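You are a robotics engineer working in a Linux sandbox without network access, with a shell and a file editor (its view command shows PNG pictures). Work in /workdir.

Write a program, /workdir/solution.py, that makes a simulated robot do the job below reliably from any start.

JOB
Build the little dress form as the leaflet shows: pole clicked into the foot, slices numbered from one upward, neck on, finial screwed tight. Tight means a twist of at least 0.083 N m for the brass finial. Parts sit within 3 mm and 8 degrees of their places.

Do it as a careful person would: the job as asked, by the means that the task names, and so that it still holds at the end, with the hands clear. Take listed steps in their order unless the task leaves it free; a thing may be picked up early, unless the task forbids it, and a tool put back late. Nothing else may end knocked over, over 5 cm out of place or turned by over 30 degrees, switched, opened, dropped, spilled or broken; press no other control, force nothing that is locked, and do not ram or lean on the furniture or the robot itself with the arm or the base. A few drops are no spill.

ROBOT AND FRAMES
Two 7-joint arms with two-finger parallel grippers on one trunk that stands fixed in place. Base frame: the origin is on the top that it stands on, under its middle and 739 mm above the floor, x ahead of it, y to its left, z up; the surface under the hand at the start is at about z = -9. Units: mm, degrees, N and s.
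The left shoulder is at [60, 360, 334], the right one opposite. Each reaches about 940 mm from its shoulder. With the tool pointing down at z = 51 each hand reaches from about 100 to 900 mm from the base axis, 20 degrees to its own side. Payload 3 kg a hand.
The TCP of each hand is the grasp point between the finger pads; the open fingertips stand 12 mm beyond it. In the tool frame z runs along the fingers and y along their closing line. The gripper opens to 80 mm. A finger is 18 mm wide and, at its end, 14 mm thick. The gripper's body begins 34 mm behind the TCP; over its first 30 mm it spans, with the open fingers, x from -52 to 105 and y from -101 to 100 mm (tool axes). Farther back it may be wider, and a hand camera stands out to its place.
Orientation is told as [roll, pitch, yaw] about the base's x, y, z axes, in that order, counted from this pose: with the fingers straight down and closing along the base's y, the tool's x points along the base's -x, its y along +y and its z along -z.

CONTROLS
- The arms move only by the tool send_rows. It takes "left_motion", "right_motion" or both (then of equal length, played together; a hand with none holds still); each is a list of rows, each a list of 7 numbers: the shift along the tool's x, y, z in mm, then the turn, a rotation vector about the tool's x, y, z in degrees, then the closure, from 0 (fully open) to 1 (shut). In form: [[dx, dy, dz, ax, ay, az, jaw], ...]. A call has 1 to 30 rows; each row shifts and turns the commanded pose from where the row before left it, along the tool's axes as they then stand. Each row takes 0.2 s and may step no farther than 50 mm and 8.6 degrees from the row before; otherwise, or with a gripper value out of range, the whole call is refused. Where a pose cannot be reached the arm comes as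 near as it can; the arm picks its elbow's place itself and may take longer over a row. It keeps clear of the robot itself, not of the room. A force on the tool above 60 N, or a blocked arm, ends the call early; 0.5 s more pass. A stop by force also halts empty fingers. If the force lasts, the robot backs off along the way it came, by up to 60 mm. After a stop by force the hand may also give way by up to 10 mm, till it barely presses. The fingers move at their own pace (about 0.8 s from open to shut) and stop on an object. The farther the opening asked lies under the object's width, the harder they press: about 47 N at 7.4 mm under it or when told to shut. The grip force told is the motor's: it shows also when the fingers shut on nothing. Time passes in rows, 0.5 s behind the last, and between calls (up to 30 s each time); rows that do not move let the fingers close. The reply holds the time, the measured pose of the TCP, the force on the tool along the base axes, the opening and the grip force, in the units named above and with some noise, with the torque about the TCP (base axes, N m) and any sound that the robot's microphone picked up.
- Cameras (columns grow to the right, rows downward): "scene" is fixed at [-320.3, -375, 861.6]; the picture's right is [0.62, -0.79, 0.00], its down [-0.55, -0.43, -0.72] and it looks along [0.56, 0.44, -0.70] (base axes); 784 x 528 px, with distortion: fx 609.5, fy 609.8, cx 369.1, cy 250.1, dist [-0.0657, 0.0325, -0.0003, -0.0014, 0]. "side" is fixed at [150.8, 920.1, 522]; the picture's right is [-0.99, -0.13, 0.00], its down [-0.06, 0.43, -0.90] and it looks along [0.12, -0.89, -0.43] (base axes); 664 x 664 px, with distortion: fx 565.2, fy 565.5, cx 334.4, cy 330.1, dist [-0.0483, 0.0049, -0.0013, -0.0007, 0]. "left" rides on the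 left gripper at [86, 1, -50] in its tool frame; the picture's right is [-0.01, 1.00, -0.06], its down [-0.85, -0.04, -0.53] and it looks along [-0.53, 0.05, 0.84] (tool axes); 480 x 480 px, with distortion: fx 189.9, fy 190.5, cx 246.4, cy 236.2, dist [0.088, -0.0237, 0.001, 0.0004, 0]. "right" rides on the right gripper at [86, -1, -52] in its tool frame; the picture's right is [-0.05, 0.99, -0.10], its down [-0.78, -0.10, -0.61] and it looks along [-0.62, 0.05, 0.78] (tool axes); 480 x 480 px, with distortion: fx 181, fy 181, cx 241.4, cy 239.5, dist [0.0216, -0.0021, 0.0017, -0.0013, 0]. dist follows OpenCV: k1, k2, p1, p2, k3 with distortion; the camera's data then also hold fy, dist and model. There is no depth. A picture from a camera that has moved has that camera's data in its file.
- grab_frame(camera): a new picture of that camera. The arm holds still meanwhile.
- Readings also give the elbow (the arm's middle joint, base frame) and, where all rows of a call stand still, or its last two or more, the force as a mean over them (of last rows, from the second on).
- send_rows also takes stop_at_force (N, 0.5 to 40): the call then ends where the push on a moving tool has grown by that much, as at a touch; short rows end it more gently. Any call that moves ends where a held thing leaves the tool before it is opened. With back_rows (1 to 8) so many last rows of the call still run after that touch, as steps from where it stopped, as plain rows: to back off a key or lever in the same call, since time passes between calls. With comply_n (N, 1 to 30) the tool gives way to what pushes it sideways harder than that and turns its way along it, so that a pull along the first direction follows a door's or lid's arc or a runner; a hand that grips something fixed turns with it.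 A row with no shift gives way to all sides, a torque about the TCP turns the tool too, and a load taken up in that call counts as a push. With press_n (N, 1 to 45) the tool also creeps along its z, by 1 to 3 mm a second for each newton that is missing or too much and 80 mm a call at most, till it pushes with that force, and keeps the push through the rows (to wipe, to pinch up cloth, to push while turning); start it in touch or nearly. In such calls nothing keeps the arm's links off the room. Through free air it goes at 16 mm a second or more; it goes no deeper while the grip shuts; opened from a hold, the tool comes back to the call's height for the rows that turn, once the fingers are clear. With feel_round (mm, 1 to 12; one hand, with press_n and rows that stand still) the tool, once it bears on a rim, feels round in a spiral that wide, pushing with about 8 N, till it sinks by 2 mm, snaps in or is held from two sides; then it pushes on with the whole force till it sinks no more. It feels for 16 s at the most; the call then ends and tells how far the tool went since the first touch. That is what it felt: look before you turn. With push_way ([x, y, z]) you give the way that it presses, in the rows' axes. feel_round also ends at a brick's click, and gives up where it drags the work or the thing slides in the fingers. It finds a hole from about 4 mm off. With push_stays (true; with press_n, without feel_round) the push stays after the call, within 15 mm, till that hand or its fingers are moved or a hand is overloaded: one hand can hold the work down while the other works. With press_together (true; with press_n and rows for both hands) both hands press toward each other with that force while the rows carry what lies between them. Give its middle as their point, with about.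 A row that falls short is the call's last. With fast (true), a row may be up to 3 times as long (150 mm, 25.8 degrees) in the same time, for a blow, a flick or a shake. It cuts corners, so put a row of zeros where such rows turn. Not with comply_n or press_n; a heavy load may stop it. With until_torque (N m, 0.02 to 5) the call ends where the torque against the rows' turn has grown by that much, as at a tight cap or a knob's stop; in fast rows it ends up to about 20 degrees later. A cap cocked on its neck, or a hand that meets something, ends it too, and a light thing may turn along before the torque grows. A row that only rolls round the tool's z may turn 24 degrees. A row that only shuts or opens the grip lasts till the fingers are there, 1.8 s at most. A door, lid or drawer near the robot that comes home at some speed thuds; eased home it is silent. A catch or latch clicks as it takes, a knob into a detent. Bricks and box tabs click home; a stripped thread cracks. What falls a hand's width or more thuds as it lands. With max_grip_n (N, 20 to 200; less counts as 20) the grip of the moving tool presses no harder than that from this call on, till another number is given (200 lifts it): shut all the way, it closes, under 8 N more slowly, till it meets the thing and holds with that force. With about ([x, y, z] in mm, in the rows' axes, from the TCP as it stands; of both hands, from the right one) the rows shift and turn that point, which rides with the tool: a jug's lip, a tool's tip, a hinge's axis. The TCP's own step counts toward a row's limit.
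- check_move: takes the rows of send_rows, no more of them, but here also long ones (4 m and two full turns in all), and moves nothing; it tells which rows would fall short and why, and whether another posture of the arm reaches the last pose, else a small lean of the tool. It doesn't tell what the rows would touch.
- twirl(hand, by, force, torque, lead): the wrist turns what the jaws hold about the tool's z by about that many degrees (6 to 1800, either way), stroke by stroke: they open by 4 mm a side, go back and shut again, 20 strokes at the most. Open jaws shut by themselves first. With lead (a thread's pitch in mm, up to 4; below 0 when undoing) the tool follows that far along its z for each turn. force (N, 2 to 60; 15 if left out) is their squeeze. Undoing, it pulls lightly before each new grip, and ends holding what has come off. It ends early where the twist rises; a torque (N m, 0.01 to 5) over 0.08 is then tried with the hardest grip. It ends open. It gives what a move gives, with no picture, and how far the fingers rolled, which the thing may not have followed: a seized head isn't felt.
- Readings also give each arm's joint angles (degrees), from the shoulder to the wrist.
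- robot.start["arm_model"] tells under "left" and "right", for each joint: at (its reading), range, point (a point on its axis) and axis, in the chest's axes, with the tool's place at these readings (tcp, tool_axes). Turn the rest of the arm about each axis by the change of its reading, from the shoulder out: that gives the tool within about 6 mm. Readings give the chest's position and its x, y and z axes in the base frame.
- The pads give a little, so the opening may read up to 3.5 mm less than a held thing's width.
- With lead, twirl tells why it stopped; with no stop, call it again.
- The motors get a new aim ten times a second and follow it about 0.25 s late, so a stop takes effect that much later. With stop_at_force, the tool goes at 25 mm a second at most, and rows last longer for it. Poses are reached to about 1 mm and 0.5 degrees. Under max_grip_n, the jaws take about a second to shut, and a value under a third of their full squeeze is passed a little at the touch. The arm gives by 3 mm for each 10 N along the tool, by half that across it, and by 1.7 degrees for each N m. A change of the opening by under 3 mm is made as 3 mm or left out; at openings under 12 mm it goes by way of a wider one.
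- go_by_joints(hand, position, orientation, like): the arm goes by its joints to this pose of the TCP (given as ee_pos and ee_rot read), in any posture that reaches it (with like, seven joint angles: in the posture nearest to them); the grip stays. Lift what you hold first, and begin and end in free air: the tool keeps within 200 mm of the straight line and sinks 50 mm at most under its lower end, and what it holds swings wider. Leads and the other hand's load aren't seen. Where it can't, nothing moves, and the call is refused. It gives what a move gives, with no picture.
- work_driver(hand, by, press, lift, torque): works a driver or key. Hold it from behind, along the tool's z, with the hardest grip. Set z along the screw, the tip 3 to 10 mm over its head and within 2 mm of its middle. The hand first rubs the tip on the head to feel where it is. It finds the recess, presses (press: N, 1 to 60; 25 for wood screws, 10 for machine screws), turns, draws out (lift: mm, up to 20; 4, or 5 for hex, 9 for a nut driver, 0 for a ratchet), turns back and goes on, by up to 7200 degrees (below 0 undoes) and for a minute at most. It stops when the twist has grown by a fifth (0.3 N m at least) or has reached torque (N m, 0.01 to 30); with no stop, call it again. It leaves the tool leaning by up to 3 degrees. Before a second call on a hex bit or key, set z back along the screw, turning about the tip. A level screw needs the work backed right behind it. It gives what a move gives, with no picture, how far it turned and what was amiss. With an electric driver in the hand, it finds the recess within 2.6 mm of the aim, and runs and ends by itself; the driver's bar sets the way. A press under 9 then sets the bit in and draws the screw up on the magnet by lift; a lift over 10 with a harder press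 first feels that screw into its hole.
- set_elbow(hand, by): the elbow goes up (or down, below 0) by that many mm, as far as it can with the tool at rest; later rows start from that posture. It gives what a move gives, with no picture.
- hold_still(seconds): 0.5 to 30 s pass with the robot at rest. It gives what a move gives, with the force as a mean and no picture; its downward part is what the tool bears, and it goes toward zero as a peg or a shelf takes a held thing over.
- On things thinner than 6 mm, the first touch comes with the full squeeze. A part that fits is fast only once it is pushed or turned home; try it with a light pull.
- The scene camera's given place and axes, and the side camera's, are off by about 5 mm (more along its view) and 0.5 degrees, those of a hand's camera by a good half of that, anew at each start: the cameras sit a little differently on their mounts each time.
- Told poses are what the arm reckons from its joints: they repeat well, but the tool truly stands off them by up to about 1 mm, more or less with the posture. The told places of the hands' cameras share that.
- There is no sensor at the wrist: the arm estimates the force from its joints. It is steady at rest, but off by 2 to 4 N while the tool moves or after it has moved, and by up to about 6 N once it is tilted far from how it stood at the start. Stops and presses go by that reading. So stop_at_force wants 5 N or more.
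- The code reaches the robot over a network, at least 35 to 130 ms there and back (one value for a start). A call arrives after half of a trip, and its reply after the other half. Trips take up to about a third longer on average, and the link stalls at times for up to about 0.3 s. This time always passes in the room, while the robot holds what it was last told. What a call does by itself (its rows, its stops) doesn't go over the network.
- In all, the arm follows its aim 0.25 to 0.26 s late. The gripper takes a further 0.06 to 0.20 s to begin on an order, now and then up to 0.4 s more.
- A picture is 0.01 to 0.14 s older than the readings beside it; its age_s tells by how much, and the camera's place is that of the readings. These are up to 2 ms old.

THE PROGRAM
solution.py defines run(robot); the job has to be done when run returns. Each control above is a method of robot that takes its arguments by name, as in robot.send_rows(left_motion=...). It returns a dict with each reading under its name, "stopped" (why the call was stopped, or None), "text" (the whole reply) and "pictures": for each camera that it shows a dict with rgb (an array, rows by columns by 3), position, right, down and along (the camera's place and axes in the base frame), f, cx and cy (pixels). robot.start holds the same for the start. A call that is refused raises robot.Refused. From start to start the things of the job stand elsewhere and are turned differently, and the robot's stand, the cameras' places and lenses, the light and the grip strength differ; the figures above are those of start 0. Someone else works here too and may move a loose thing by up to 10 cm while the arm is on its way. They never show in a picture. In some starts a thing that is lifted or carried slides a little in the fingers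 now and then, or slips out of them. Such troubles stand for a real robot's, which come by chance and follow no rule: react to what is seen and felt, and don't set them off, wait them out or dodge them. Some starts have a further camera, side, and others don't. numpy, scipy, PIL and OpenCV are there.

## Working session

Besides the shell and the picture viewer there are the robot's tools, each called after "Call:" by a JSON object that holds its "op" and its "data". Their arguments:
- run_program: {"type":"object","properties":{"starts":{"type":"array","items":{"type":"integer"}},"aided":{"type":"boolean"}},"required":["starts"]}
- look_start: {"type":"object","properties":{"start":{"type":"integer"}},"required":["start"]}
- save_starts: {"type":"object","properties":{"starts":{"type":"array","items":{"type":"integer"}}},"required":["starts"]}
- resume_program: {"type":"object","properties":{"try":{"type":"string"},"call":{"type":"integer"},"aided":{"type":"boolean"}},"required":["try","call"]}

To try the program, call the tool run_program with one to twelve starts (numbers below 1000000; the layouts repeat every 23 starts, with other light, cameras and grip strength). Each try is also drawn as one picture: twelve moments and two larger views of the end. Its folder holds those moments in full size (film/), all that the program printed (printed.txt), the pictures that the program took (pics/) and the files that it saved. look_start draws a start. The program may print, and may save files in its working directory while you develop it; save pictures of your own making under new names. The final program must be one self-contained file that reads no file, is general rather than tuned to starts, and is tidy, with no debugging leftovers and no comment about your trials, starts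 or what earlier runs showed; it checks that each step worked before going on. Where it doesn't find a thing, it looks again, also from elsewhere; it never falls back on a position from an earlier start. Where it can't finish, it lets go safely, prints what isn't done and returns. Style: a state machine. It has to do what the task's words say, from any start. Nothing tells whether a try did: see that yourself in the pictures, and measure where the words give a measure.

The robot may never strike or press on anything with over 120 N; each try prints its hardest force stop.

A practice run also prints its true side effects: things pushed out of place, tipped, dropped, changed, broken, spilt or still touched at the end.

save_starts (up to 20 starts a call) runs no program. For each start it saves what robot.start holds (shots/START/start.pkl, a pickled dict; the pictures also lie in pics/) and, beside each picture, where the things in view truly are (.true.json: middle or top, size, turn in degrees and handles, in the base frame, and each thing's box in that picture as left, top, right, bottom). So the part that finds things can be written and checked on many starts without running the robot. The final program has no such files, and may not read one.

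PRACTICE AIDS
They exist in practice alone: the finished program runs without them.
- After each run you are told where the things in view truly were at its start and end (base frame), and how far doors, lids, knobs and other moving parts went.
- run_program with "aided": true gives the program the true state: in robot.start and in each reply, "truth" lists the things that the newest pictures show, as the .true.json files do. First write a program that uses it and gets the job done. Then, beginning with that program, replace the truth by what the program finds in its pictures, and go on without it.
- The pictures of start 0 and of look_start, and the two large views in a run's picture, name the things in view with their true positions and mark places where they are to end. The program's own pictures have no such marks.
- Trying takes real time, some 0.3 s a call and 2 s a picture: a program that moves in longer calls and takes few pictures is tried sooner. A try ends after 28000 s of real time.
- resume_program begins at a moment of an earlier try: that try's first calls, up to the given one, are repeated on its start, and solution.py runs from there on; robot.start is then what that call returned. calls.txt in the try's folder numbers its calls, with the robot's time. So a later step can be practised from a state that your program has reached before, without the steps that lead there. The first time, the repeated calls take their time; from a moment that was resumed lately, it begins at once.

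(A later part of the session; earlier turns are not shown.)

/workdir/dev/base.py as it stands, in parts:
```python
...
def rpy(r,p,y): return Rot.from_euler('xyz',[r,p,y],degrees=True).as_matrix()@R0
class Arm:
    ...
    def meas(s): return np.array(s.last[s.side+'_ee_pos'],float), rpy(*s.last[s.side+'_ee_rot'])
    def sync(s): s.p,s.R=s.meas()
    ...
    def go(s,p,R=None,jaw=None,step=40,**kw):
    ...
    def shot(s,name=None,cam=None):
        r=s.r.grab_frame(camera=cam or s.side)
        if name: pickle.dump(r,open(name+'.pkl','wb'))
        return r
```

View /workdir/pics/a.png

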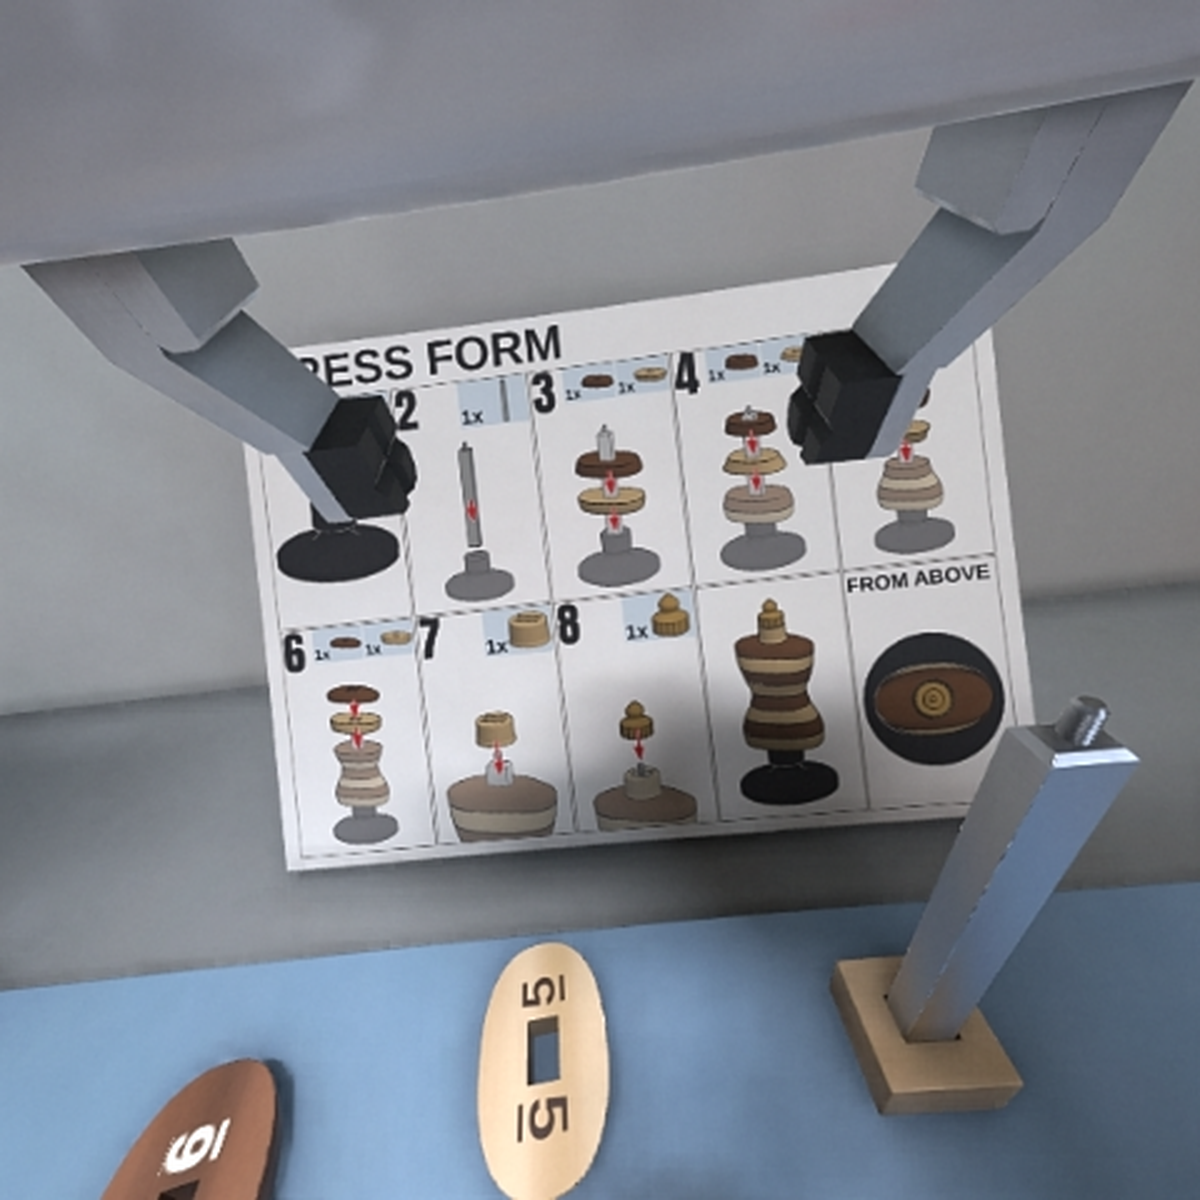

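View /workdir/pics/b.png

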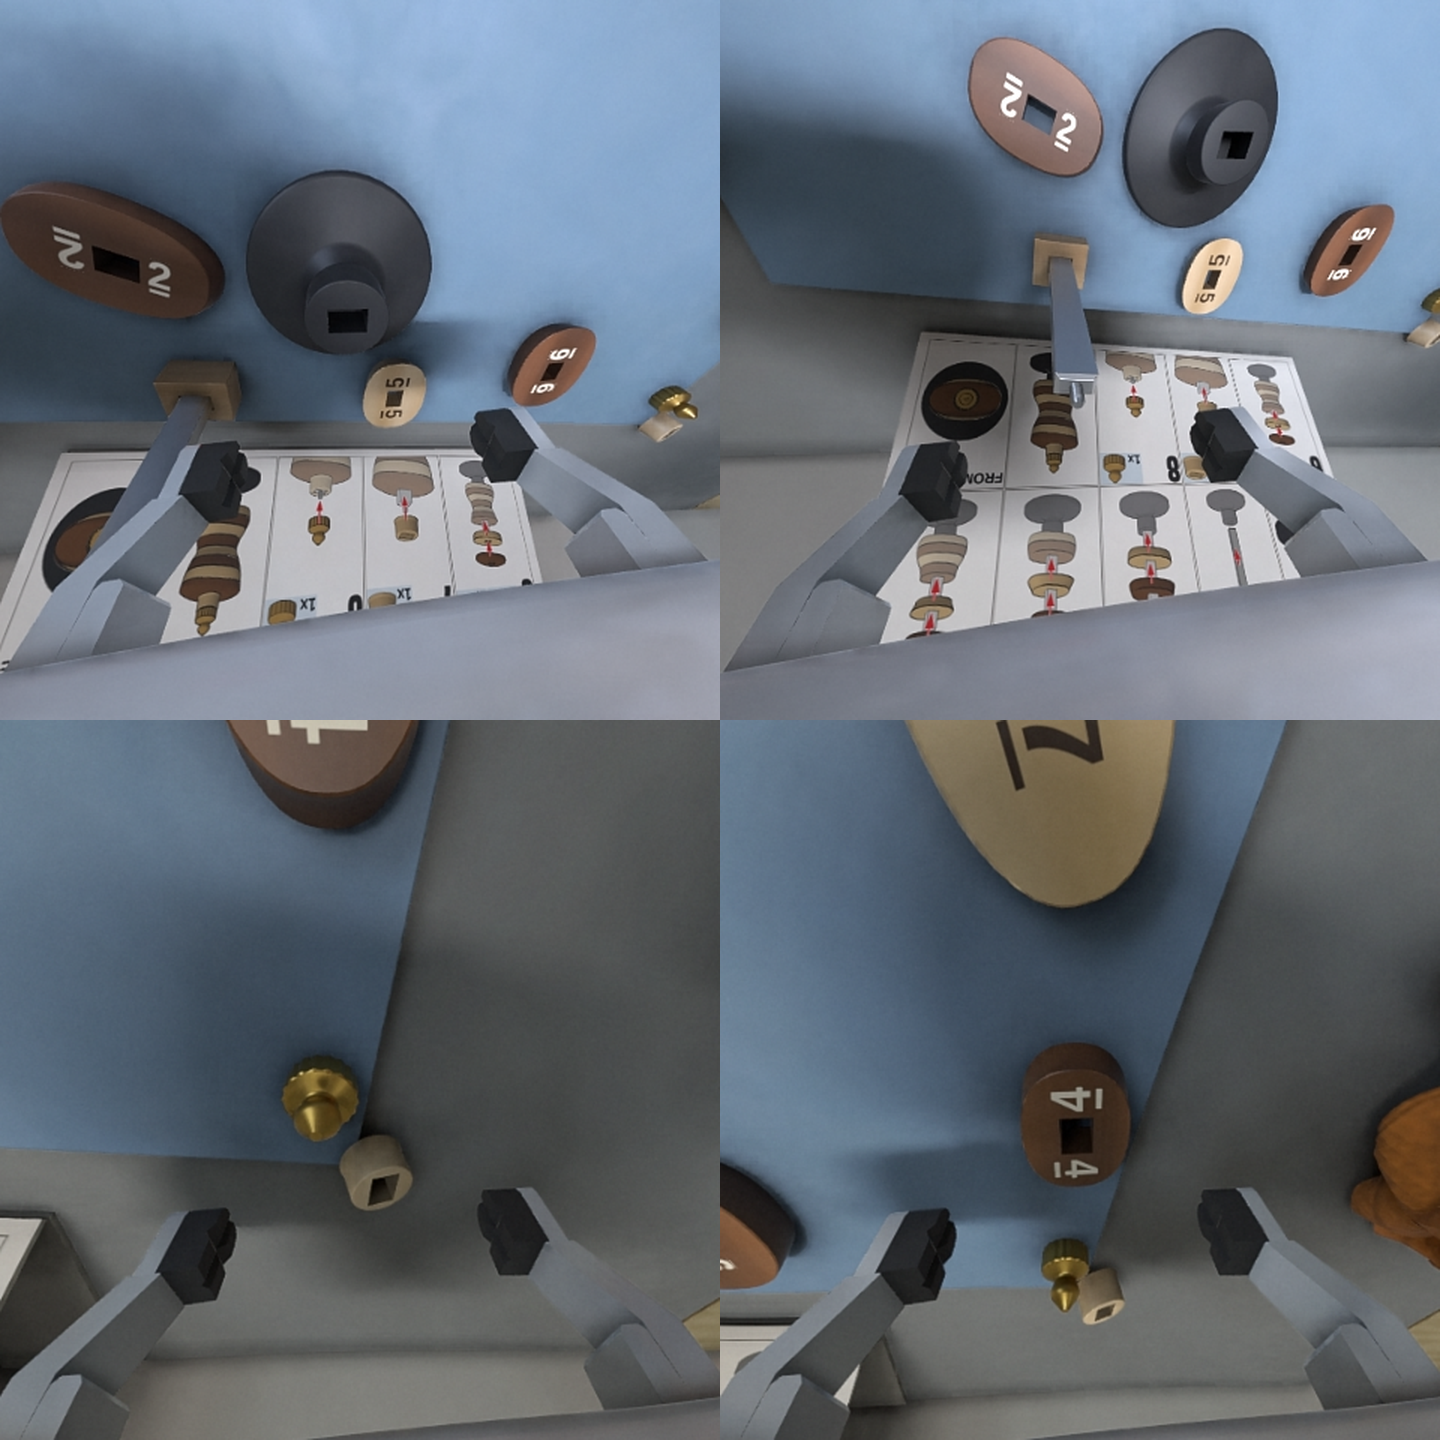

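```bash
cd /workdir; cat dev/base.py > solution.py; cat >> solution.py <<'E'
def longrows(p,R,poses):
    out=[]
    for q,Q in poses:
        q=np.array(q,float)
        out.append([float(v) for v in [*(R.T@(q-p)),*Rot.from_matrix(R.T@Q).as_rotvec(degrees=True),0]])
        p,R=q,Q
    return out
def run(robot):
    A=Arm(robot,'right'); B=Arm(robot,'left')
    A.go([420,-200,330],rpy(0,0,0))
    for xy in [(263,-360),(330,-360),(153,-220)]:
      for yaw in (0,85,-85,170):
        t=time.time()
        r=robot.check_move(right_motion=longrows(A.p,A.R,[([420,-200,330],rpy(0,0,yaw)),([*xy,330],rpy(0,0,yaw)),([*xy,8],rpy(0,0,yaw))]))
        print(xy,yaw,{k:v for k,v in r.items()},time.time()-t)
    A.go([400,-560,350],rpy(0,0,0))
    B.go([400,100,330],rpy(0,0,0))
    for xy in [(263,-360),(204,-383),(153,-220),(104,-51)]:
      for yaw in (0,85,-85,-170):
        r=robot.check_move(left_motion=longrows(B.p,B.R,[([400,100,330],rpy(0,0,yaw)),([*xy,130],rpy(0,0,yaw)),([*xy,8],rpy(0,0,yaw))]))
        print('L',xy,yaw,r['text'])
E
```

```text
(no output)
```

Call:
{"op": "run_program", "data": {"starts": [0]}}

```text
start 0: the program ran to its end; ended at 9 s after 31 calls; force stops 0; side effects: none; picture: runs/004_start0/film.png
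truly, at the start (base frame, mm): iron foot middle [291.0, -13.0, 24.0], turned -95.0 degrees; number one slice middle [263.0, -360.0, 2.0], turned 82.0 degrees; number two slice middle [271.0, -119.0, 5.0], turned -117.0 degrees; number three slice middle [125.0, 56.0, -1.0], turned 97.0 degrees; number four slice middle [334.0, 298.0, 5.0], turned -1.0 degrees; number five slice middle [387.0, 18.0, 5.0], turned -6.0 degrees; number six slice middle [376.0, 141.0, 5.0], turned 179.0 degrees; number seven slice middle [219.0, 293.0, 5.0], turned -166.0 degrees; number eight slice middle [153.0, -220.0, 5.0], turned 77.0 degrees; wooden neck middle [485.0, 309.0, 3.0], turned -7.0 degrees; flat pole middle [359.0, -116.0, 84.0], turned 79.0 degrees; brass finial middle [440.0, 288.0, 11.0], turned -16.0 degrees; leaflet middle [557.0, -68.0, 124.0], turned -102.0 degrees; blue work board middle [292.0, 2.0, 6.0], turned -101.0 degrees; orange t-shirt middle [359.0, 520.0, 22.0], its own corners (two of the hem, then the upper outer ends) [[366.0, 484.0, -2.0], [374.0, 510.0, -7.0], [453.0, 560.0, -8.0], [254.0, 512.0, -7.0]], the middle of its top edge [349.0, 566.0, -7.0], 21% lying open
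truly, at the end (base frame, mm): iron foot middle [291.0, -13.0, 24.0], turned -95.0 degrees; number one slice middle [263.0, -360.0, 2.0], turned 82.0 degrees; number two slice middle [271.0, -119.0, 5.0], turned -117.0 degrees; number three slice middle [125.0, 56.0, -1.0], turned 97.0 degrees; number four slice middle [334.0, 298.0, 5.0], turned -1.0 degrees; number five slice middle [387.0, 18.0, 5.0], turned -6.0 degrees; number six slice middle [376.0, 141.0, 5.0], turned 179.0 degrees; number seven slice middle [219.0, 293.0, 5.0], turned -166.0 degrees; number eight slice middle [153.0, -220.0, 5.0], turned 77.0 degrees; wooden neck middle [485.0, 309.0, 3.0], turned -7.0 degrees; flat pole middle [359.0, -116.0, 84.0], turned 79.0 degrees; brass finial middle [440.0, 288.0, 11.0], turned -16.0 degrees; leaflet middle [557.0, -68.0, 124.0], turned -102.0 degrees; blue work board middle [292.0, 2.0, 6.0], turned -101.0 degrees
would fall short: row 3 (row 3: the arm would meet the robot's body; short by 98.0 mm and 0.0 degrees; no clear posture reaches the last pose from here; it does with the tool turned by [-11.0, 10.0, 0.0] degrees about the base axes)
L (263, -360) -170 every row is in reach
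L (204, -383) 0 left hand would fall short: row 2, 3 (row 2: the arm would meet the other arm; short by 74.0 mm and 0.0 degrees; no clear posture reaches the last pose from here)
L (204, -383) 85 left hand would fall short: row 2, 3 (row 2: the arm would meet the robot's body; short by 235.0 mm and 0.0 degrees; no clear posture reaches the last pose from here)
L (204, -383) -85 left hand would fall short: row 2, 3 (row 2: the arm would meet the other arm; short by 68.0 mm and 0.0 degrees; no clear posture reaches the last pose from here)
L (204, -383) -170 left hand would fall short: row 2, 3 (row 2: the arm would meet the other arm; short by 68.0 mm and 0.0 degrees; no clear posture reaches the last pose from here; it does with the tool turned by [-25.0, 17.0, 0.0] degrees about the base axes)
L (153, -220) 0 left hand would fall short: row 3 (row 3: the arm would meet the robot's body; short by 111.0 mm and 0.0 degrees; no clear posture reaches the last pose from here; it does with the tool turned by [-30.0, 0.0, 0.0] degrees about the base axes)
L (153, -220) 85 left hand would fall short: row 2, 3 (row 2: the arm would meet the robot's body; short by 134.0 mm and 0.0 degrees; no clear posture reaches the last pose from here; it does with the tool turned by [-30.0, 3.0, 0.0] degrees about the base axes)
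L (153, -220) -85 every row is in reach
L (153, -220) -170 left hand would fall short: row 3 (row 3: the arm would meet the robot's body; short by 107.0 mm and 0.0 degrees; no clear posture reaches the last pose from here; it does with the tool turned by [-15.0, -3.0, 0.0] degrees about the base axes)
L (104, -51) 0 every row is in reach
L (104, -51) 85 left hand would fall short: row 2, 3 (row 2: the arm would meet the robot's body; short by 85.0 mm and 0.0 degrees; no clear posture reaches the last pose from here; it does with the tool turned by [1.0, 15.0, 0.0] degrees about the base axes)
L (104, -51) -85 left hand would fall short: row 3 (row 3: the arm would meet the robot's body; short by 9.0 mm and 0.0 degrees; no clear posture reaches the last pose from here; it does with the tool turned by [-1.0, 15.0, 0.0] degrees about the base axes)
L (104, -51) -170 every row is in reach
```

```bash
cd /workdir; head -22 runs/004_start0/printed.txt | cut -c1-420
```

```text
go right [ 420. -200.  330.] -> [419.4, -200.6, 329.1] [0.2, -0.2, 0.1] F [-0.8, -0.6, -0.9] w 80.1 t 1.6 None []
(263, -360) 0 {'stopped': None, 'text': "right hand would fall short: row 3 (row 3: the arm would meet the robot's body; short by 280.0 mm and 0.0 degrees; no clear posture reaches the last pose from here; it does with the tool turned by [-11.0, 11.0, 0.0] degrees about the base axes)", 'right hand would fall short': "row 3 (row 3: the arm would meet the robot's body; short by 280.0 mm and 0.0 degrees; no clear postu
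(263, -360) 85 {'stopped': None, 'text': "right hand would fall short: row 3 (row 3: the arm would meet the robot's body; short by 280.0 mm and 0.0 degrees; no clear posture reaches the last pose from here; it does with the tool turned by [-15.0, 1.0, 0.0] degrees about the base axes)", 'right hand would fall short': "row 3 (row 3: the arm would meet the robot's body; short by 280.0 mm and 0.0 degrees; no clear postu
(263, -360) -85 {'stopped': None, 'text': "right hand would fall short: row 3 (row 3: the arm would meet the robot's body; short by 275.0 mm and 0.0 degrees; another posture of the arm reaches the last pose)", 'right hand would fall short': "row 3 (row 3: the arm would meet the robot's body; short by 275.0 mm and 0.0 degrees; another posture of the arm reaches the last pose)", 'pictures': {}} 0.3149266242980957
(263, -360) 170 {'stopped': None, 'text': 'right hand would fall short: row 3 (row 3: joint 2, 4 at its end (1 is at the shoulder); short by 261.0 mm and 0.0 degrees; another posture of the arm reaches the last pose)', 'right hand would fall short': 'row 3 (row 3: joint 2, 4 at its end (1 is at the shoulder); short by 261.0 mm and 0.0 degrees; another posture of the arm reaches the last pose)', 'pictures': {}} 0.4062
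(330, -360) 0 {'stopped': None, 'text': 'every row is in reach', 'every row is in reach': '', 'pictures': {}} 0.224776029586792
(330, -360) 85 {'stopped': None, 'text': 'every row is in reach', 'every row is in reach': '', 'pictures': {}} 0.33182835578918457
(330, -360) -85 {'stopped': None, 'text': 'every row is in reach', 'every row is in reach': '', 'pictures': {}} 0.326373815536499
(330, -360) 170 {'stopped': None, 'text': 'right hand would fall short: row 3 (row 3: joint 4, 7 at its end (1 is at the shoulder); short by 150.0 mm and 0.0 degrees; another posture of the arm reaches the last pose)', 'right hand would fall short': 'row 3 (row 3: joint 4, 7 at its end (1 is at the shoulder); short by 150.0 mm and 0.0 degrees; another posture of the arm reaches the last pose)', 'pictures': {}} 0.4377
(153, -220) 0 {'stopped': None, 'text': "right hand would fall short: row 3 (row 3: the arm would meet the robot's body; short by 303.0 mm and 0.0 degrees; no clear posture reaches the last pose from here; it does with the tool turned by [-30.0, 0.0, 0.0] degrees about the base axes)", 'right hand would fall short': "row 3 (row 3: the arm would meet the robot's body; short by 303.0 mm and 0.0 degrees; no clear postur
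(153, -220) 85 {'stopped': None, 'text': "right hand would fall short: row 3 (row 3: the arm would meet the robot's body; short by 303.0 mm and 0.0 degrees; no clear posture reaches the last pose from here; it does with the tool turned by [-30.0, 3.0, 0.0] degrees about the base axes)", 'right hand would fall short': "row 3 (row 3: the arm would meet the robot's body; short by 303.0 mm and 0.0 degrees; no clear postu
(153, -220) -85 {'stopped': None, 'text': "right hand would fall short: row 3 (row 3: the arm would meet the robot's body; short by 309.0 mm and 0.0 degrees; no clear posture reaches the last pose from here; it does with the tool turned by [-1.0, 15.0, 0.0] degrees about the base axes)", 'right hand would fall short': "row 3 (row 3: the arm would meet the robot's body; short by 309.0 mm and 0.0 degrees; no clear post
(153, -220) 170 {'stopped': None, 'text': 'right hand would fall short: row 3 (row 3: joint 2, 4 at its end (1 is at the shoulder); short by 297.0 mm and 0.0 degrees; no clear posture reaches the last pose from here; it does with the tool turned by [-17.0, 25.0, 0.0] degrees about the base axes)', 'right hand would fall short': 'row 3 (row 3: joint 2, 4 at its end (1 is at the shoulder); short by 297.0 mm and 0.0 deg
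go right [ 400. -560.  350.] -> [399.6, -560.3, 349.3] [0.0, 0.0, 0.1] F [-0.9, 0.7, 1.4] w 80.1 t 5.3 None []
go left [400. 100. 330.] -> [399.1, 100.2, 329.5] [0.0, 0.0, 0.0] F [-0.1, 0.4, -0.8] w 80.1 t 7.8 None []
L (263, -360) 0 left hand would fall short: row 3 (row 3: the arm would meet the robot's body; short by 86.0 mm and 0.0 degrees; no clear posture reaches the last pose from here; it does with the tool turned by [-11.0, 11.0, 0.0] degrees about the base axes)
L (263, -360) 85 left hand would fall short: row 2, 3 (row 2: the arm would meet the robot's body; short by 165.0 mm and 0.0 degrees; another posture of the arm reaches the last pose)
L (263, -360) -85 left hand would fall short: row 3 (row 3: the arm would meet the robot's body; short by 98.0 mm and 0.0 degrees; no clear posture reaches the last pose from here; it does with the tool turned by [-11.0, 10.0, 0.0] degrees about the base axes)
L (263, -360) -170 every row is in reach
L (204, -383) 0 left hand would fall short: row 2, 3 (row 2: the arm would meet the other arm; short by 74.0 mm and 0.0 degrees; no clear posture reaches the last pose from here)
L (204, -383) 85 left hand would fall short: row 2, 3 (row 2: the arm would meet the robot's body; short by 235.0 mm and 0.0 degrees; no clear posture reaches the last pose from here)
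L (204, -383) -85 left hand would fall short: row 2, 3 (row 2: the arm would meet the other arm; short by 68.0 mm and 0.0 degrees; no clear posture reaches the last pose from here)
```

View /workdir/runs/004_start0/film.png

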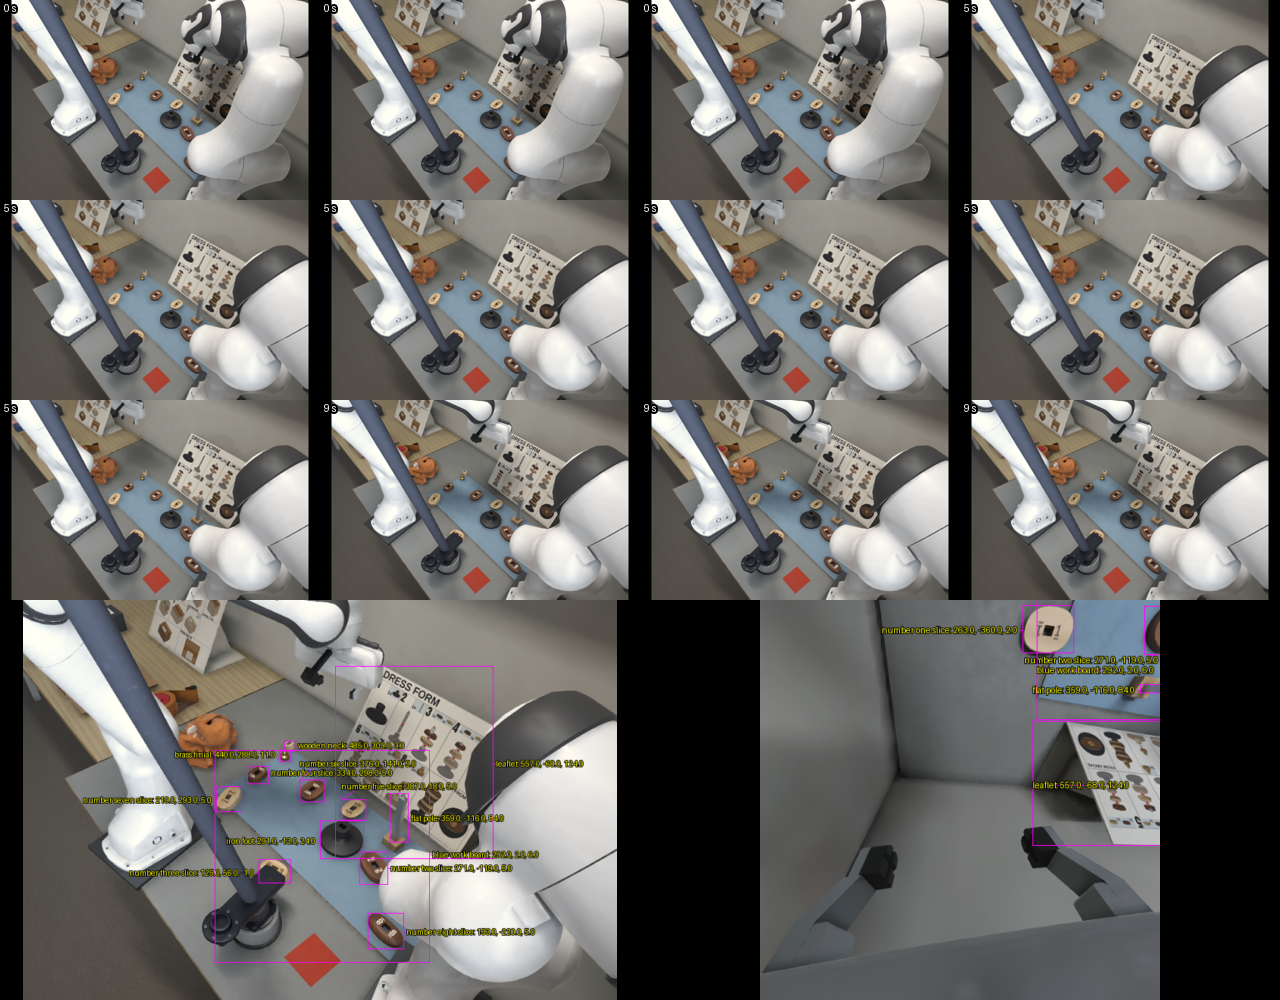

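```bash
cd /workdir; cat >> dev/base.py <<'E'
def extra(L):
    return [l for l in L['text'].split('\n') if not any(l.startswith(k) for k in ('left_','right_','chest','clock','left joints','right joints','truth'))]
def raw(A,rows,**kw):
    A.last=L=A.r.send_rows(**{A.side+'_motion':rows},**kw)
    print('raw',kw,'->',L[A.side+'_ee_pos'],L[A.side+'_ee_rot'],'F',L[A.side+'_wrist_force'],'T',L[A.side+'_wrist_torque'],'w',L[A.side+'_width'],L[A.side+'_finger_force'],'t',L['clock'],L['stopped'],extra(L))
    return L
def fine(A,p,R=None,n=2):
    p=np.array(p,float); R=A.R if R is None else R
    A.go(p,R)
    for i in range(n):
        q,Q=A.meas()
        A.go(A.p+p-q,R@Q.T@A.R)
def tru(L,name):
    return [t for t in L['truth'] if name in t['name']]
E
cat dev/base.py > solution.py; cat >> solution.py <<'E'
def run(robot):
    A=Arm(robot,'right'); B=Arm(robot,'left')
    A.go([359,-116,260],rpy(0,0,79))
    for i in range(2): raw(A,[[0,0,0,0,0,0,0]]*3)
    fine(A,[359,-116,143])
    A.shot('p0')
    A.jaw=1; raw(A,[[0,0,0,0,0,0,1]])
    A.go([359,-116,215]); A.shot('p1')
    fine(A,[291,-13,205],rpy(0,0,85)); A.shot('p2')
    print(tru(A.shot(None,'side'),'pole'))
    raw(A,[[0,0,3,0,0,0,1]]*16,stop_at_force=8)
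    A.shot('p3')
    raw(A,[[0,0,0,0,0,0,1]]*10,press_n=40,feel_round=4)
    A.shot('p4')
    raw(A,[[0,0,0,0,0,0,1]]*3)
    raw(A,[[0,0,0,0,0,0,0]])
    A.sync(); A.jaw=0
    A.go(A.p+[0,0,60]); A.shot('p5')
    print(tru(A.shot(None,'side'),'pole'))
E
```

```text
(no output)
```

Call:
{"op": "run_program", "data": {"starts": [0], "aided": true}}

```text
start 0: the program ran to its end; ended at 38 s after 24 calls; force stops 0; side effects: none; picture: runs/005_start0/film.png
truly, at the start (base frame, mm): iron foot middle [291.0, -13.0, 24.0], turned -95.0 degrees; number one slice middle [263.0, -360.0, 2.0], turned 82.0 degrees; number two slice middle [271.0, -119.0, 5.0], turned -117.0 degrees; number three slice middle [125.0, 56.0, -1.0], turned 97.0 degrees; number four slice middle [334.0, 298.0, 5.0], turned -1.0 degrees; number five slice middle [387.0, 18.0, 5.0], turned -6.0 degrees; number six slice middle [376.0, 141.0, 5.0], turned 179.0 degrees; number seven slice middle [219.0, 293.0, 5.0], turned -166.0 degrees; number eight slice middle [153.0, -220.0, 5.0], turned 77.0 degrees; wooden neck middle [485.0, 309.0, 3.0], turned -7.0 degrees; flat pole middle [359.0, -116.0, 84.0], turned 79.0 degrees; brass finial middle [440.0, 288.0, 11.0], turned -16.0 degrees; leaflet middle [557.0, -68.0, 124.0], turned -102.0 degrees; blue work board middle [292.0, 2.0, 6.0], turned -101.0 degrees; orange t-shirt middle [359.0, 520.0, 22.0], its own corners (two of the hem, then the upper outer ends) [[366.0, 484.0, -2.0], [374.0, 510.0, -7.0], [453.0, 560.0, -8.0], [254.0, 512.0, -7.0]], the middle of its top edge [349.0, 566.0, -7.0], 21% lying open
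truly, at the end (base frame, mm): iron foot middle [291.0, -13.0, 24.0], turned -95.0 degrees; number one slice middle [263.0, -360.0, 2.0], turned 82.0 degrees; number two slice middle [271.0, -119.0, 5.0], turned -117.0 degrees; number three slice middle [125.0, 56.0, -1.0], turned 97.0 degrees; number four slice middle [334.0, 298.0, 5.0], turned -1.0 degrees; number five slice middle [387.0, 18.0, 5.0], turned -6.0 degrees; number six slice middle [376.0, 141.0, 5.0], turned 179.0 degrees; number seven slice middle [219.0, 293.0, 5.0], turned -166.0 degrees; number eight slice middle [154.0, -220.0, 5.0], turned 77.0 degrees; wooden neck middle [485.0, 309.0, 3.0], turned -7.0 degrees; flat pole middle [292.0, -12.0, 116.0], turned 85.0 degrees; brass finial middle [440.0, 288.0, 11.0], turned -16.0 degrees; blue work board middle [292.0, 2.0, 6.0], turned -101.0 degrees; leaflet middle [557.0, -68.0, 124.0], turned -102.0 degrees; orange t-shirt middle [359.0, 520.0, 22.0], its own corners (two of the hem, then the upper outer ends) [[366.0, 484.0, -2.0], [374.0, 510.0, -7.0], [453.0, 560.0, -8.0], [254.0, 512.0, -7.0]], the middle of its top edge [349.0, 566.0, -7.0], 21% lying open
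] F [-0.2, -0.2, 0.5] w 80.1 t 2.7 None []
raw {} -> [358.8, -115.9, 260.0] [0.1, 0.0, 79.2] F [-0.3, -0.4, 0.8] T [0.01, -0.14, -0.09] w 80.1 0.0 t 3.9 None []
raw {} -> [358.8, -115.9, 260.0] [0.1, 0.0, 79.2] F [-0.3, -0.4, 0.7] T [0.02, -0.14, -0.1] w 80.1 0.1 t 5.1 None []
go right [ 359. -116.  143.] -> [358.9, -115.4, 143.4] [0.2, 0.1, 79.2] F [-0.6, 0.6, 1.0] w 80.1 t 6.2 None []
go right [ 359.1 -116.6  142.6] -> [358.7, -117.1, 142.5] [-0.1, -0.4, 78.7] F [-0.8, 0.6, 1.3] w 80.1 t 7.1 None []
go right [ 359.4 -115.5  143.1] -> [359.4, -115.4, 143.4] [-0.2, 0.3, 79.2] F [-0.6, 0.5, 0.0] w 80.1 t 7.9 None []
raw {} -> [359.4, -115.5, 143.4] [-0.2, 0.3, 79.1] F [-0.4, 0.4, -0.1] T [-0.05, -0.03, -0.07] w 11.2 47.0 t 9.4 None []
go right [ 359. -116.  215.] -> [358.5, -116.6, 215.7] [-0.2, 0.4, 79.2] F [-0.2, 0.2, -1.4] w 11.2 t 10.3 None []
go right [291. -13. 205.] -> [290.5, -12.9, 205.6] [-0.1, 0.1, 84.9] F [-0.5, -2.0, -0.9] w 11.2 t 11.8 None []
go right [291.5 -13.1 204.4] -> [291.6, -13.2, 204.8] [0.3, -0.3, 84.9] F [-1.3, -1.3, -1.2] w 11.2 t 12.6 None []
go right [290.9 -12.9 204.6] -> [291.2, -13.0, 205.3] [-0.1, 0.0, 84.9] F [-0.9, -1.5, -0.5] w 11.2 t 13.4 None []
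[{'name': 'flat pole', 'centre': [291.0, -13.0, 146.0], 'size': [17.0, 11.0, 167.0], 'yaw': 85.0, 'tilt': 0, 'foot_top_z': [63.0, 230.0]}]
raw {'stop_at_force': 8} -> [290.8, -13.3, 174.7] [-0.1, 0.1, 84.9] F [-0.4, -0.9, 0.9] T [0.02, 0.08, 0.02] w 11.2 46.8 t 16.6 stopped in row 12 (right hand): the force on the tool changed by as much as was asked; the commanded pose now lies on the row's line, as far along as the tool got ["stopped in row 12 (right hand): the force on the tool changed by as much as was asked; the commanded pose now lies on the row's line, as far along as the tool got"]
raw {'press_n': 40, 'feel_round': 4} -> [291.9, -13.2, 174.3] [0.0, 0.4, 85.7] F [-1.6, -0.2, 5.9] T [-0.09, -0.01, -0.03] w 11.2 46.7 t 33.9 None ['the right tool went since the first touch: [0.8, -0.1, -0.1]']
raw {} -> [291.9, -13.5, 174.3] [0.0, 0.2, 85.7] F [-1.1, -0.7, 6.5] T [-0.11, -0.23, -0.01] w 11.2 46.6 t 35.1 None []
raw {} -> [291.8, -13.6, 174.1] [0.0, 0.3, 85.7] F [-1.1, -0.1, -1.3] T [0.01, -0.22, 0.07] w 80.1 0.1 t 36.9 None []
go right [291.8 -13.6 234.1] -> [291.0, -14.3, 231.0] [0.0, 0.2, 85.2] F [-0.7, 0.2, -0.4] w 80.1 t 37.9 None []
[{'name': 'flat pole', 'centre': [292.0, -12.0, 116.0], 'size': [17.0, 11.0, 167.0], 'yaw': 85.0, 'tilt': 0, 'foot_top_z': [32.0, 199.0]}]
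```

```bash
cd /workdir; cat > dev/sheet.py <<'E'
import sys,pickle,glob,os
from PIL import Image,ImageDraw
def load(f):
    if f.endswith('.pkl'):
        r=pickle.load(open(f,'rb')); return Image.fromarray(list(r['pictures'].values())[0]['rgb'])
    return Image.open(f).convert('RGB')
def sheet(files,out,cols=3,size=480,crop=None):
    rows=(len(files)+cols-1)//cols
    ims=[]
    for f in files:
        im=load(f)
        if crop: im=im.crop(crop)
        im=im.resize((size,int(size*im.height/im.width)),Image.LANCZOS)
        ImageDraw.Draw(im).text((3,3),os.path.basename(f),fill=(255,255,0)); ims.append(im)
    h=max(i.height for i in ims)
    W=Image.new('RGB',(cols*size,rows*h))
    for j,im in enumerate(ims): W.paste(im,((j%cols)*size,(j//cols)*h))
    W.save(out)
if __name__=='__main__':
    cols,size=int(sys.argv[1]),int(sys.argv[2]); crop=None; fs=sys.argv[3:]
    if ',' in fs[0]: crop=tuple(map(int,fs[0].split(','))); fs=fs[1:]
    sheet(fs,'/workdir/pics/a.png',cols,size,crop)
E
python3 dev/sheet.py 4 360 140,100,340,420 runs/005_start0/p{0,2,3,5}.pkl; cat runs/005_start0/calls.txt | tail -12
```

```text
13 13.4 s send_rows
14 13.5 s grab_frame
15 13.6 s grab_frame
16 16.6 s send_rows
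17 16.7 s grab_frame
18 33.9 s send_rows
19 33.9 s grab_frame
20 35.1 s send_rows
21 36.9 s send_rows
22 37.9 s send_rows
23 38.0 s grab_frame
24 38.1 s grab_frame
```

View /workdir/pics/a.png

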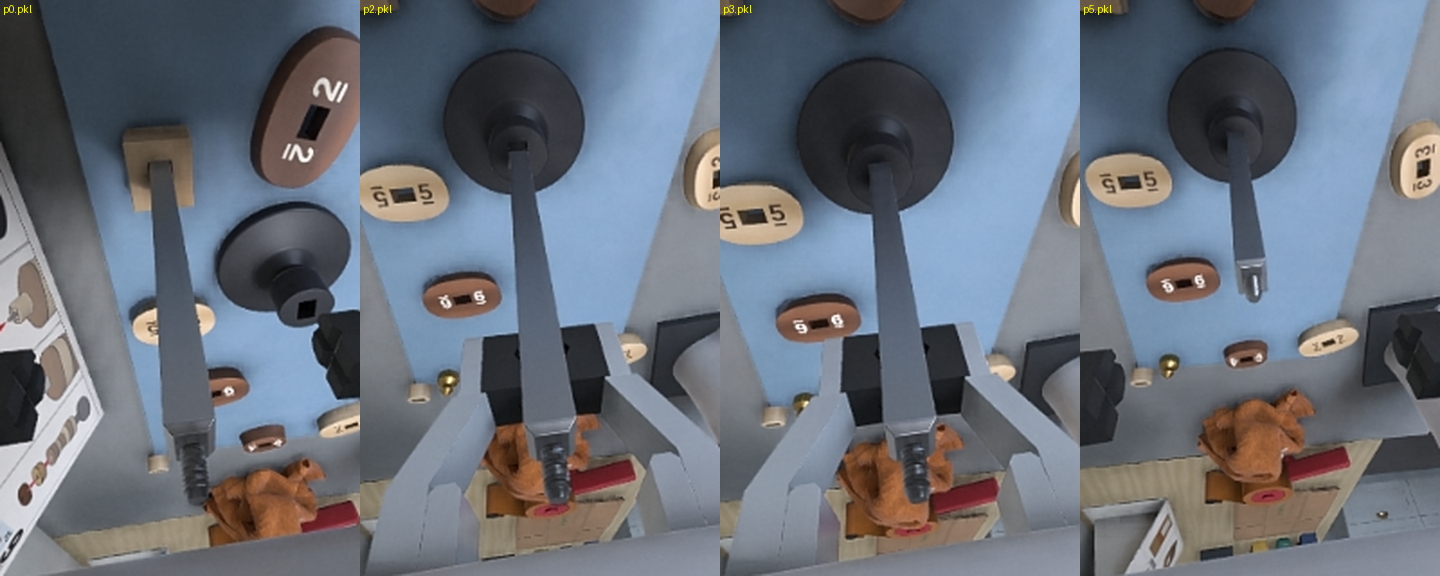

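```bash
cd /workdir; cat dev/base.py > solution.py; cat >> solution.py <<'E'
def run(robot):
    A=Arm(robot,'right'); B=Arm(robot,'left'); A.jaw=1
    raw(A,[[0,0,0,0,0,0,1]]*8,press_n=25)
    raw(A,[[0,0,0,0,0,0,1]]*8,press_n=45)
    raw(A,[[0,0,0,0,0,0,1]]*8,press_n=45)
    raw(A,[[0,0,0,0,0,0,0]])
    A.sync(); A.jaw=0
    A.go(A.p+[0,0,80]); A.sync()
    P=tru(A.shot(None,'side'),'pole')[0]; print(P)
    top=P['foot_top_z'][1]
    for arm,name,xy,yaw in [(A,'two',(271,-119),63),(A,'five',(387,18),-6),(A,'six',(376,141),-1)]:
        arm.go([*xy,260],rpy(0,0,yaw),jaw=0)
        arm.go([*xy,60]); arm.shot(name+'0')
        arm.go([*xy,10.5],step=15)
        arm.jaw=1; raw(arm,[[0,0,0,0,0,0,1]],max_grip_n=30)
        arm.shot(name+'1')
        arm.go([*xy,240]); arm.shot(name+'2')
        print(tru(arm.last,name))
        arm.go([291.3,-12.7,240],rpy(0,0,85))
        arm.go([291.3,-12.7,top+14]); print(tru(arm.shot(name+'3'),name))
        raw(arm,[[0,0,2,0,0,0,1]]*22,stop_at_force=6)
        arm.shot(name+'4')
        raw(arm,[[0,0,0,0,0,0,0.1]]); 
        print(tru(arm.shot(name+'5'),name))
        arm.sync(); arm.jaw=0.1
        arm.go(arm.p+[0,0,100])
E
```

```text
(no output)
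```

Call:
{"op": "resume_program", "data": {"try": "005_start0", "call": 17, "aided": true}}

```text
start 0: the program ran to its end; ended at 86 s after 54 calls; force stops 0; side effects: none; picture: runs/006_start0/film.png
truly, at the start (base frame, mm): iron foot middle [291.0, -13.0, 24.0], turned -95.0 degrees; number one slice middle [263.0, -360.0, 2.0], turned 82.0 degrees; number two slice middle [271.0, -119.0, 5.0], turned -117.0 degrees; number three slice middle [125.0, 56.0, -1.0], turned 97.0 degrees; number four slice middle [334.0, 298.0, 5.0], turned -1.0 degrees; number five slice middle [387.0, 18.0, 5.0], turned -6.0 degrees; number six slice middle [376.0, 141.0, 5.0], turned 179.0 degrees; number seven slice middle [219.0, 293.0, 5.0], turned -166.0 degrees; number eight slice middle [153.0, -220.0, 5.0], turned 77.0 degrees; wooden neck middle [485.0, 309.0, 3.0], turned -7.0 degrees; flat pole middle [359.0, -116.0, 84.0], turned 79.0 degrees; brass finial middle [440.0, 288.0, 11.0], turned -16.0 degrees; leaflet middle [557.0, -68.0, 124.0], turned -102.0 degrees; blue work board middle [292.0, 2.0, 6.0], turned -101.0 degrees; orange t-shirt middle [359.0, 520.0, 22.0], its own corners (two of the hem, then the upper outer ends) [[366.0, 484.0, -2.0], [374.0, 510.0, -7.0], [453.0, 560.0, -8.0], [254.0, 512.0, -7.0]], the middle of its top edge [349.0, 566.0, -7.0], 21% lying open
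truly, at the end (base frame, mm): iron foot middle [292.0, -12.0, 24.0], turned -95.0 degrees; number one slice middle [263.0, -360.0, 2.0], turned 82.0 degrees; number two slice middle [292.0, -12.0, 59.0], turned -93.0 degrees; number three slice middle [125.0, 56.0, -1.0], turned 97.0 degrees; number four slice middle [334.0, 298.0, 5.0], turned -1.0 degrees; number five slice middle [387.0, 18.0, 5.0], turned -6.0 degrees; number six slice middle [292.0, -12.0, 74.0], turned -93.0 degrees; number seven slice middle [219.0, 294.0, 5.0], turned -166.0 degrees; number eight slice middle [154.0, -220.0, 5.0], turned 77.0 degrees; wooden neck middle [486.0, 309.0, 3.0], turned -7.0 degrees; flat pole middle [292.0, -12.0, 114.0], turned 85.0 degrees; brass finial middle [440.0, 289.0, 11.0], turned -16.0 degrees; blue work board middle [292.0, 2.0, 6.0], turned -101.0 degrees; leaflet middle [557.0, -68.0, 124.0], turned -102.0 degrees; orange t-shirt middle [359.0, 520.0, 22.0], its own corners (two of the hem, then the upper outer ends) [[366.0, 484.0, -2.0], [374.0, 510.0, -7.0], [453.0, 560.0, -8.0], [254.0, 512.0, -7.0]], the middle of its top edge [349.0, 566.0, -7.0], 21% lying open
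est press of base, trunk or arm so far: 55 N', 'stops so far: 1', "stopped in row 4 (right hand): the force on the tool changed by as much as was asked; the commanded pose now lies on the row's line, as far along as the tool got"]
raw {} -> [291.1, -12.3, 210.2] [0.0, 0.0, 84.9] F [-0.7, -0.9, 0.6] T [0.06, 0.02, 0.04] w 71.8 0.0 t 63.2 None ['hardest press of base, trunk or arm so far: 55 N', 'stops so far: 1']
[{'name': 'number five slice', 'centre': [387.0, 18.0, 5.0], 'size': [69.0, 49.0, 15.0], 'yaw': -6.0, 'tilt': 0, 'foot_top_z': [-3.0, 12.0]}]
go right [291.1 -12.3 310.2] -> [290.4, -12.5, 310.8] [-0.1, -0.1, 84.9] F [0.1, -1.4, -1.1] w 71.8 t 64.4 None []
go right [376. 141. 260.] -> [375.8, 140.8, 259.9] [0.0, -0.1, -1.3] F [-1.7, -0.7, -0.2] w 79.8 t 67.2 None []
go right [376. 141.  60.] -> [375.7, 140.6, 59.5] [0.1, 0.0, -1.1] F [-0.3, 0.0, 1.0] w 79.8 t 68.8 None []
go right [376.  141.   10.5] -> [376.0, 140.8, 9.9] [0.1, -0.1, -1.1] F [0.1, -0.3, 1.6] w 79.8 t 70.3 None []
raw {'max_grip_n': 30} -> [375.8, 140.8, 10.0] [0.0, -0.1, -1.0] F [-0.5, -0.6, 1.2] T [0.09, 0.07, -0.06] w 52.8 25.2 t 72.2 None ['hardest press of base, trunk or arm so far: 55 N', 'stops so far: 1']
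go right [376. 141. 240.] -> [375.4, 140.5, 240.1] [0.0, -0.1, -1.0] F [-1.2, -0.1, 0.2] w 52.8 t 74.1 None []
[{'name': 'number six slice', 'centre': [377.0, 140.0, 234.0], 'size': [79.0, 54.0, 15.0], 'yaw': 179.0, 'tilt': 0, 'foot_top_z': [227.0, 242.0]}]
go right [291.3 -12.7 240. ] -> [291.1, -12.8, 239.2] [0.2, -0.1, 84.9] F [0.7, 0.6, 0.7] w 52.5 t 77.0 None []
go right [291.3 -12.7 212. ] -> [291.1, -12.7, 211.1] [0.2, -0.1, 84.8] F [-0.1, -1.0, 0.6] w 52.5 t 77.8 None []
[{'name': 'number six slice', 'centre': [292.0, -12.0, 207.0], 'size': [79.0, 54.0, 15.0], 'yaw': -95.0, 'tilt': 2, 'foot_top_z': [197.0, 216.0]}]
raw {'stop_at_force': 6} -> [291.7, -12.8, 167.4] [0.2, -0.1, 84.8] F [0.7, 0.1, 0.8] T [-0.03, 0.07, -0.05] w 52.5 24.9 t 83.0 None ['hardest press of base, trunk or arm so far: 55 N', 'stops so far: 1']
raw {} -> [291.7, -12.8, 167.4] [0.2, -0.1, 85.3] F [0.6, -0.1, 0.7] T [-0.09, 0.1, 0.0] w 71.8 0.0 t 84.3 None ['heard: thud', 'hardest press of base, trunk or arm so far: 55 N', 'stops so far: 1']
[{'name': 'number six slice', 'centre': [292.0, -12.0, 74.0], 'size': [79.0, 54.0, 15.0], 'yaw': -93.0, 'tilt': 0, 'foot_top_z': [66.0, 81.0]}]
go right [291.7 -12.8 267.4] -> [291.0, -13.1, 267.8] [0.1, -0.2, 85.3] F [-1.5, -0.4, 0.1] w 71.8 t 85.6 None []
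```

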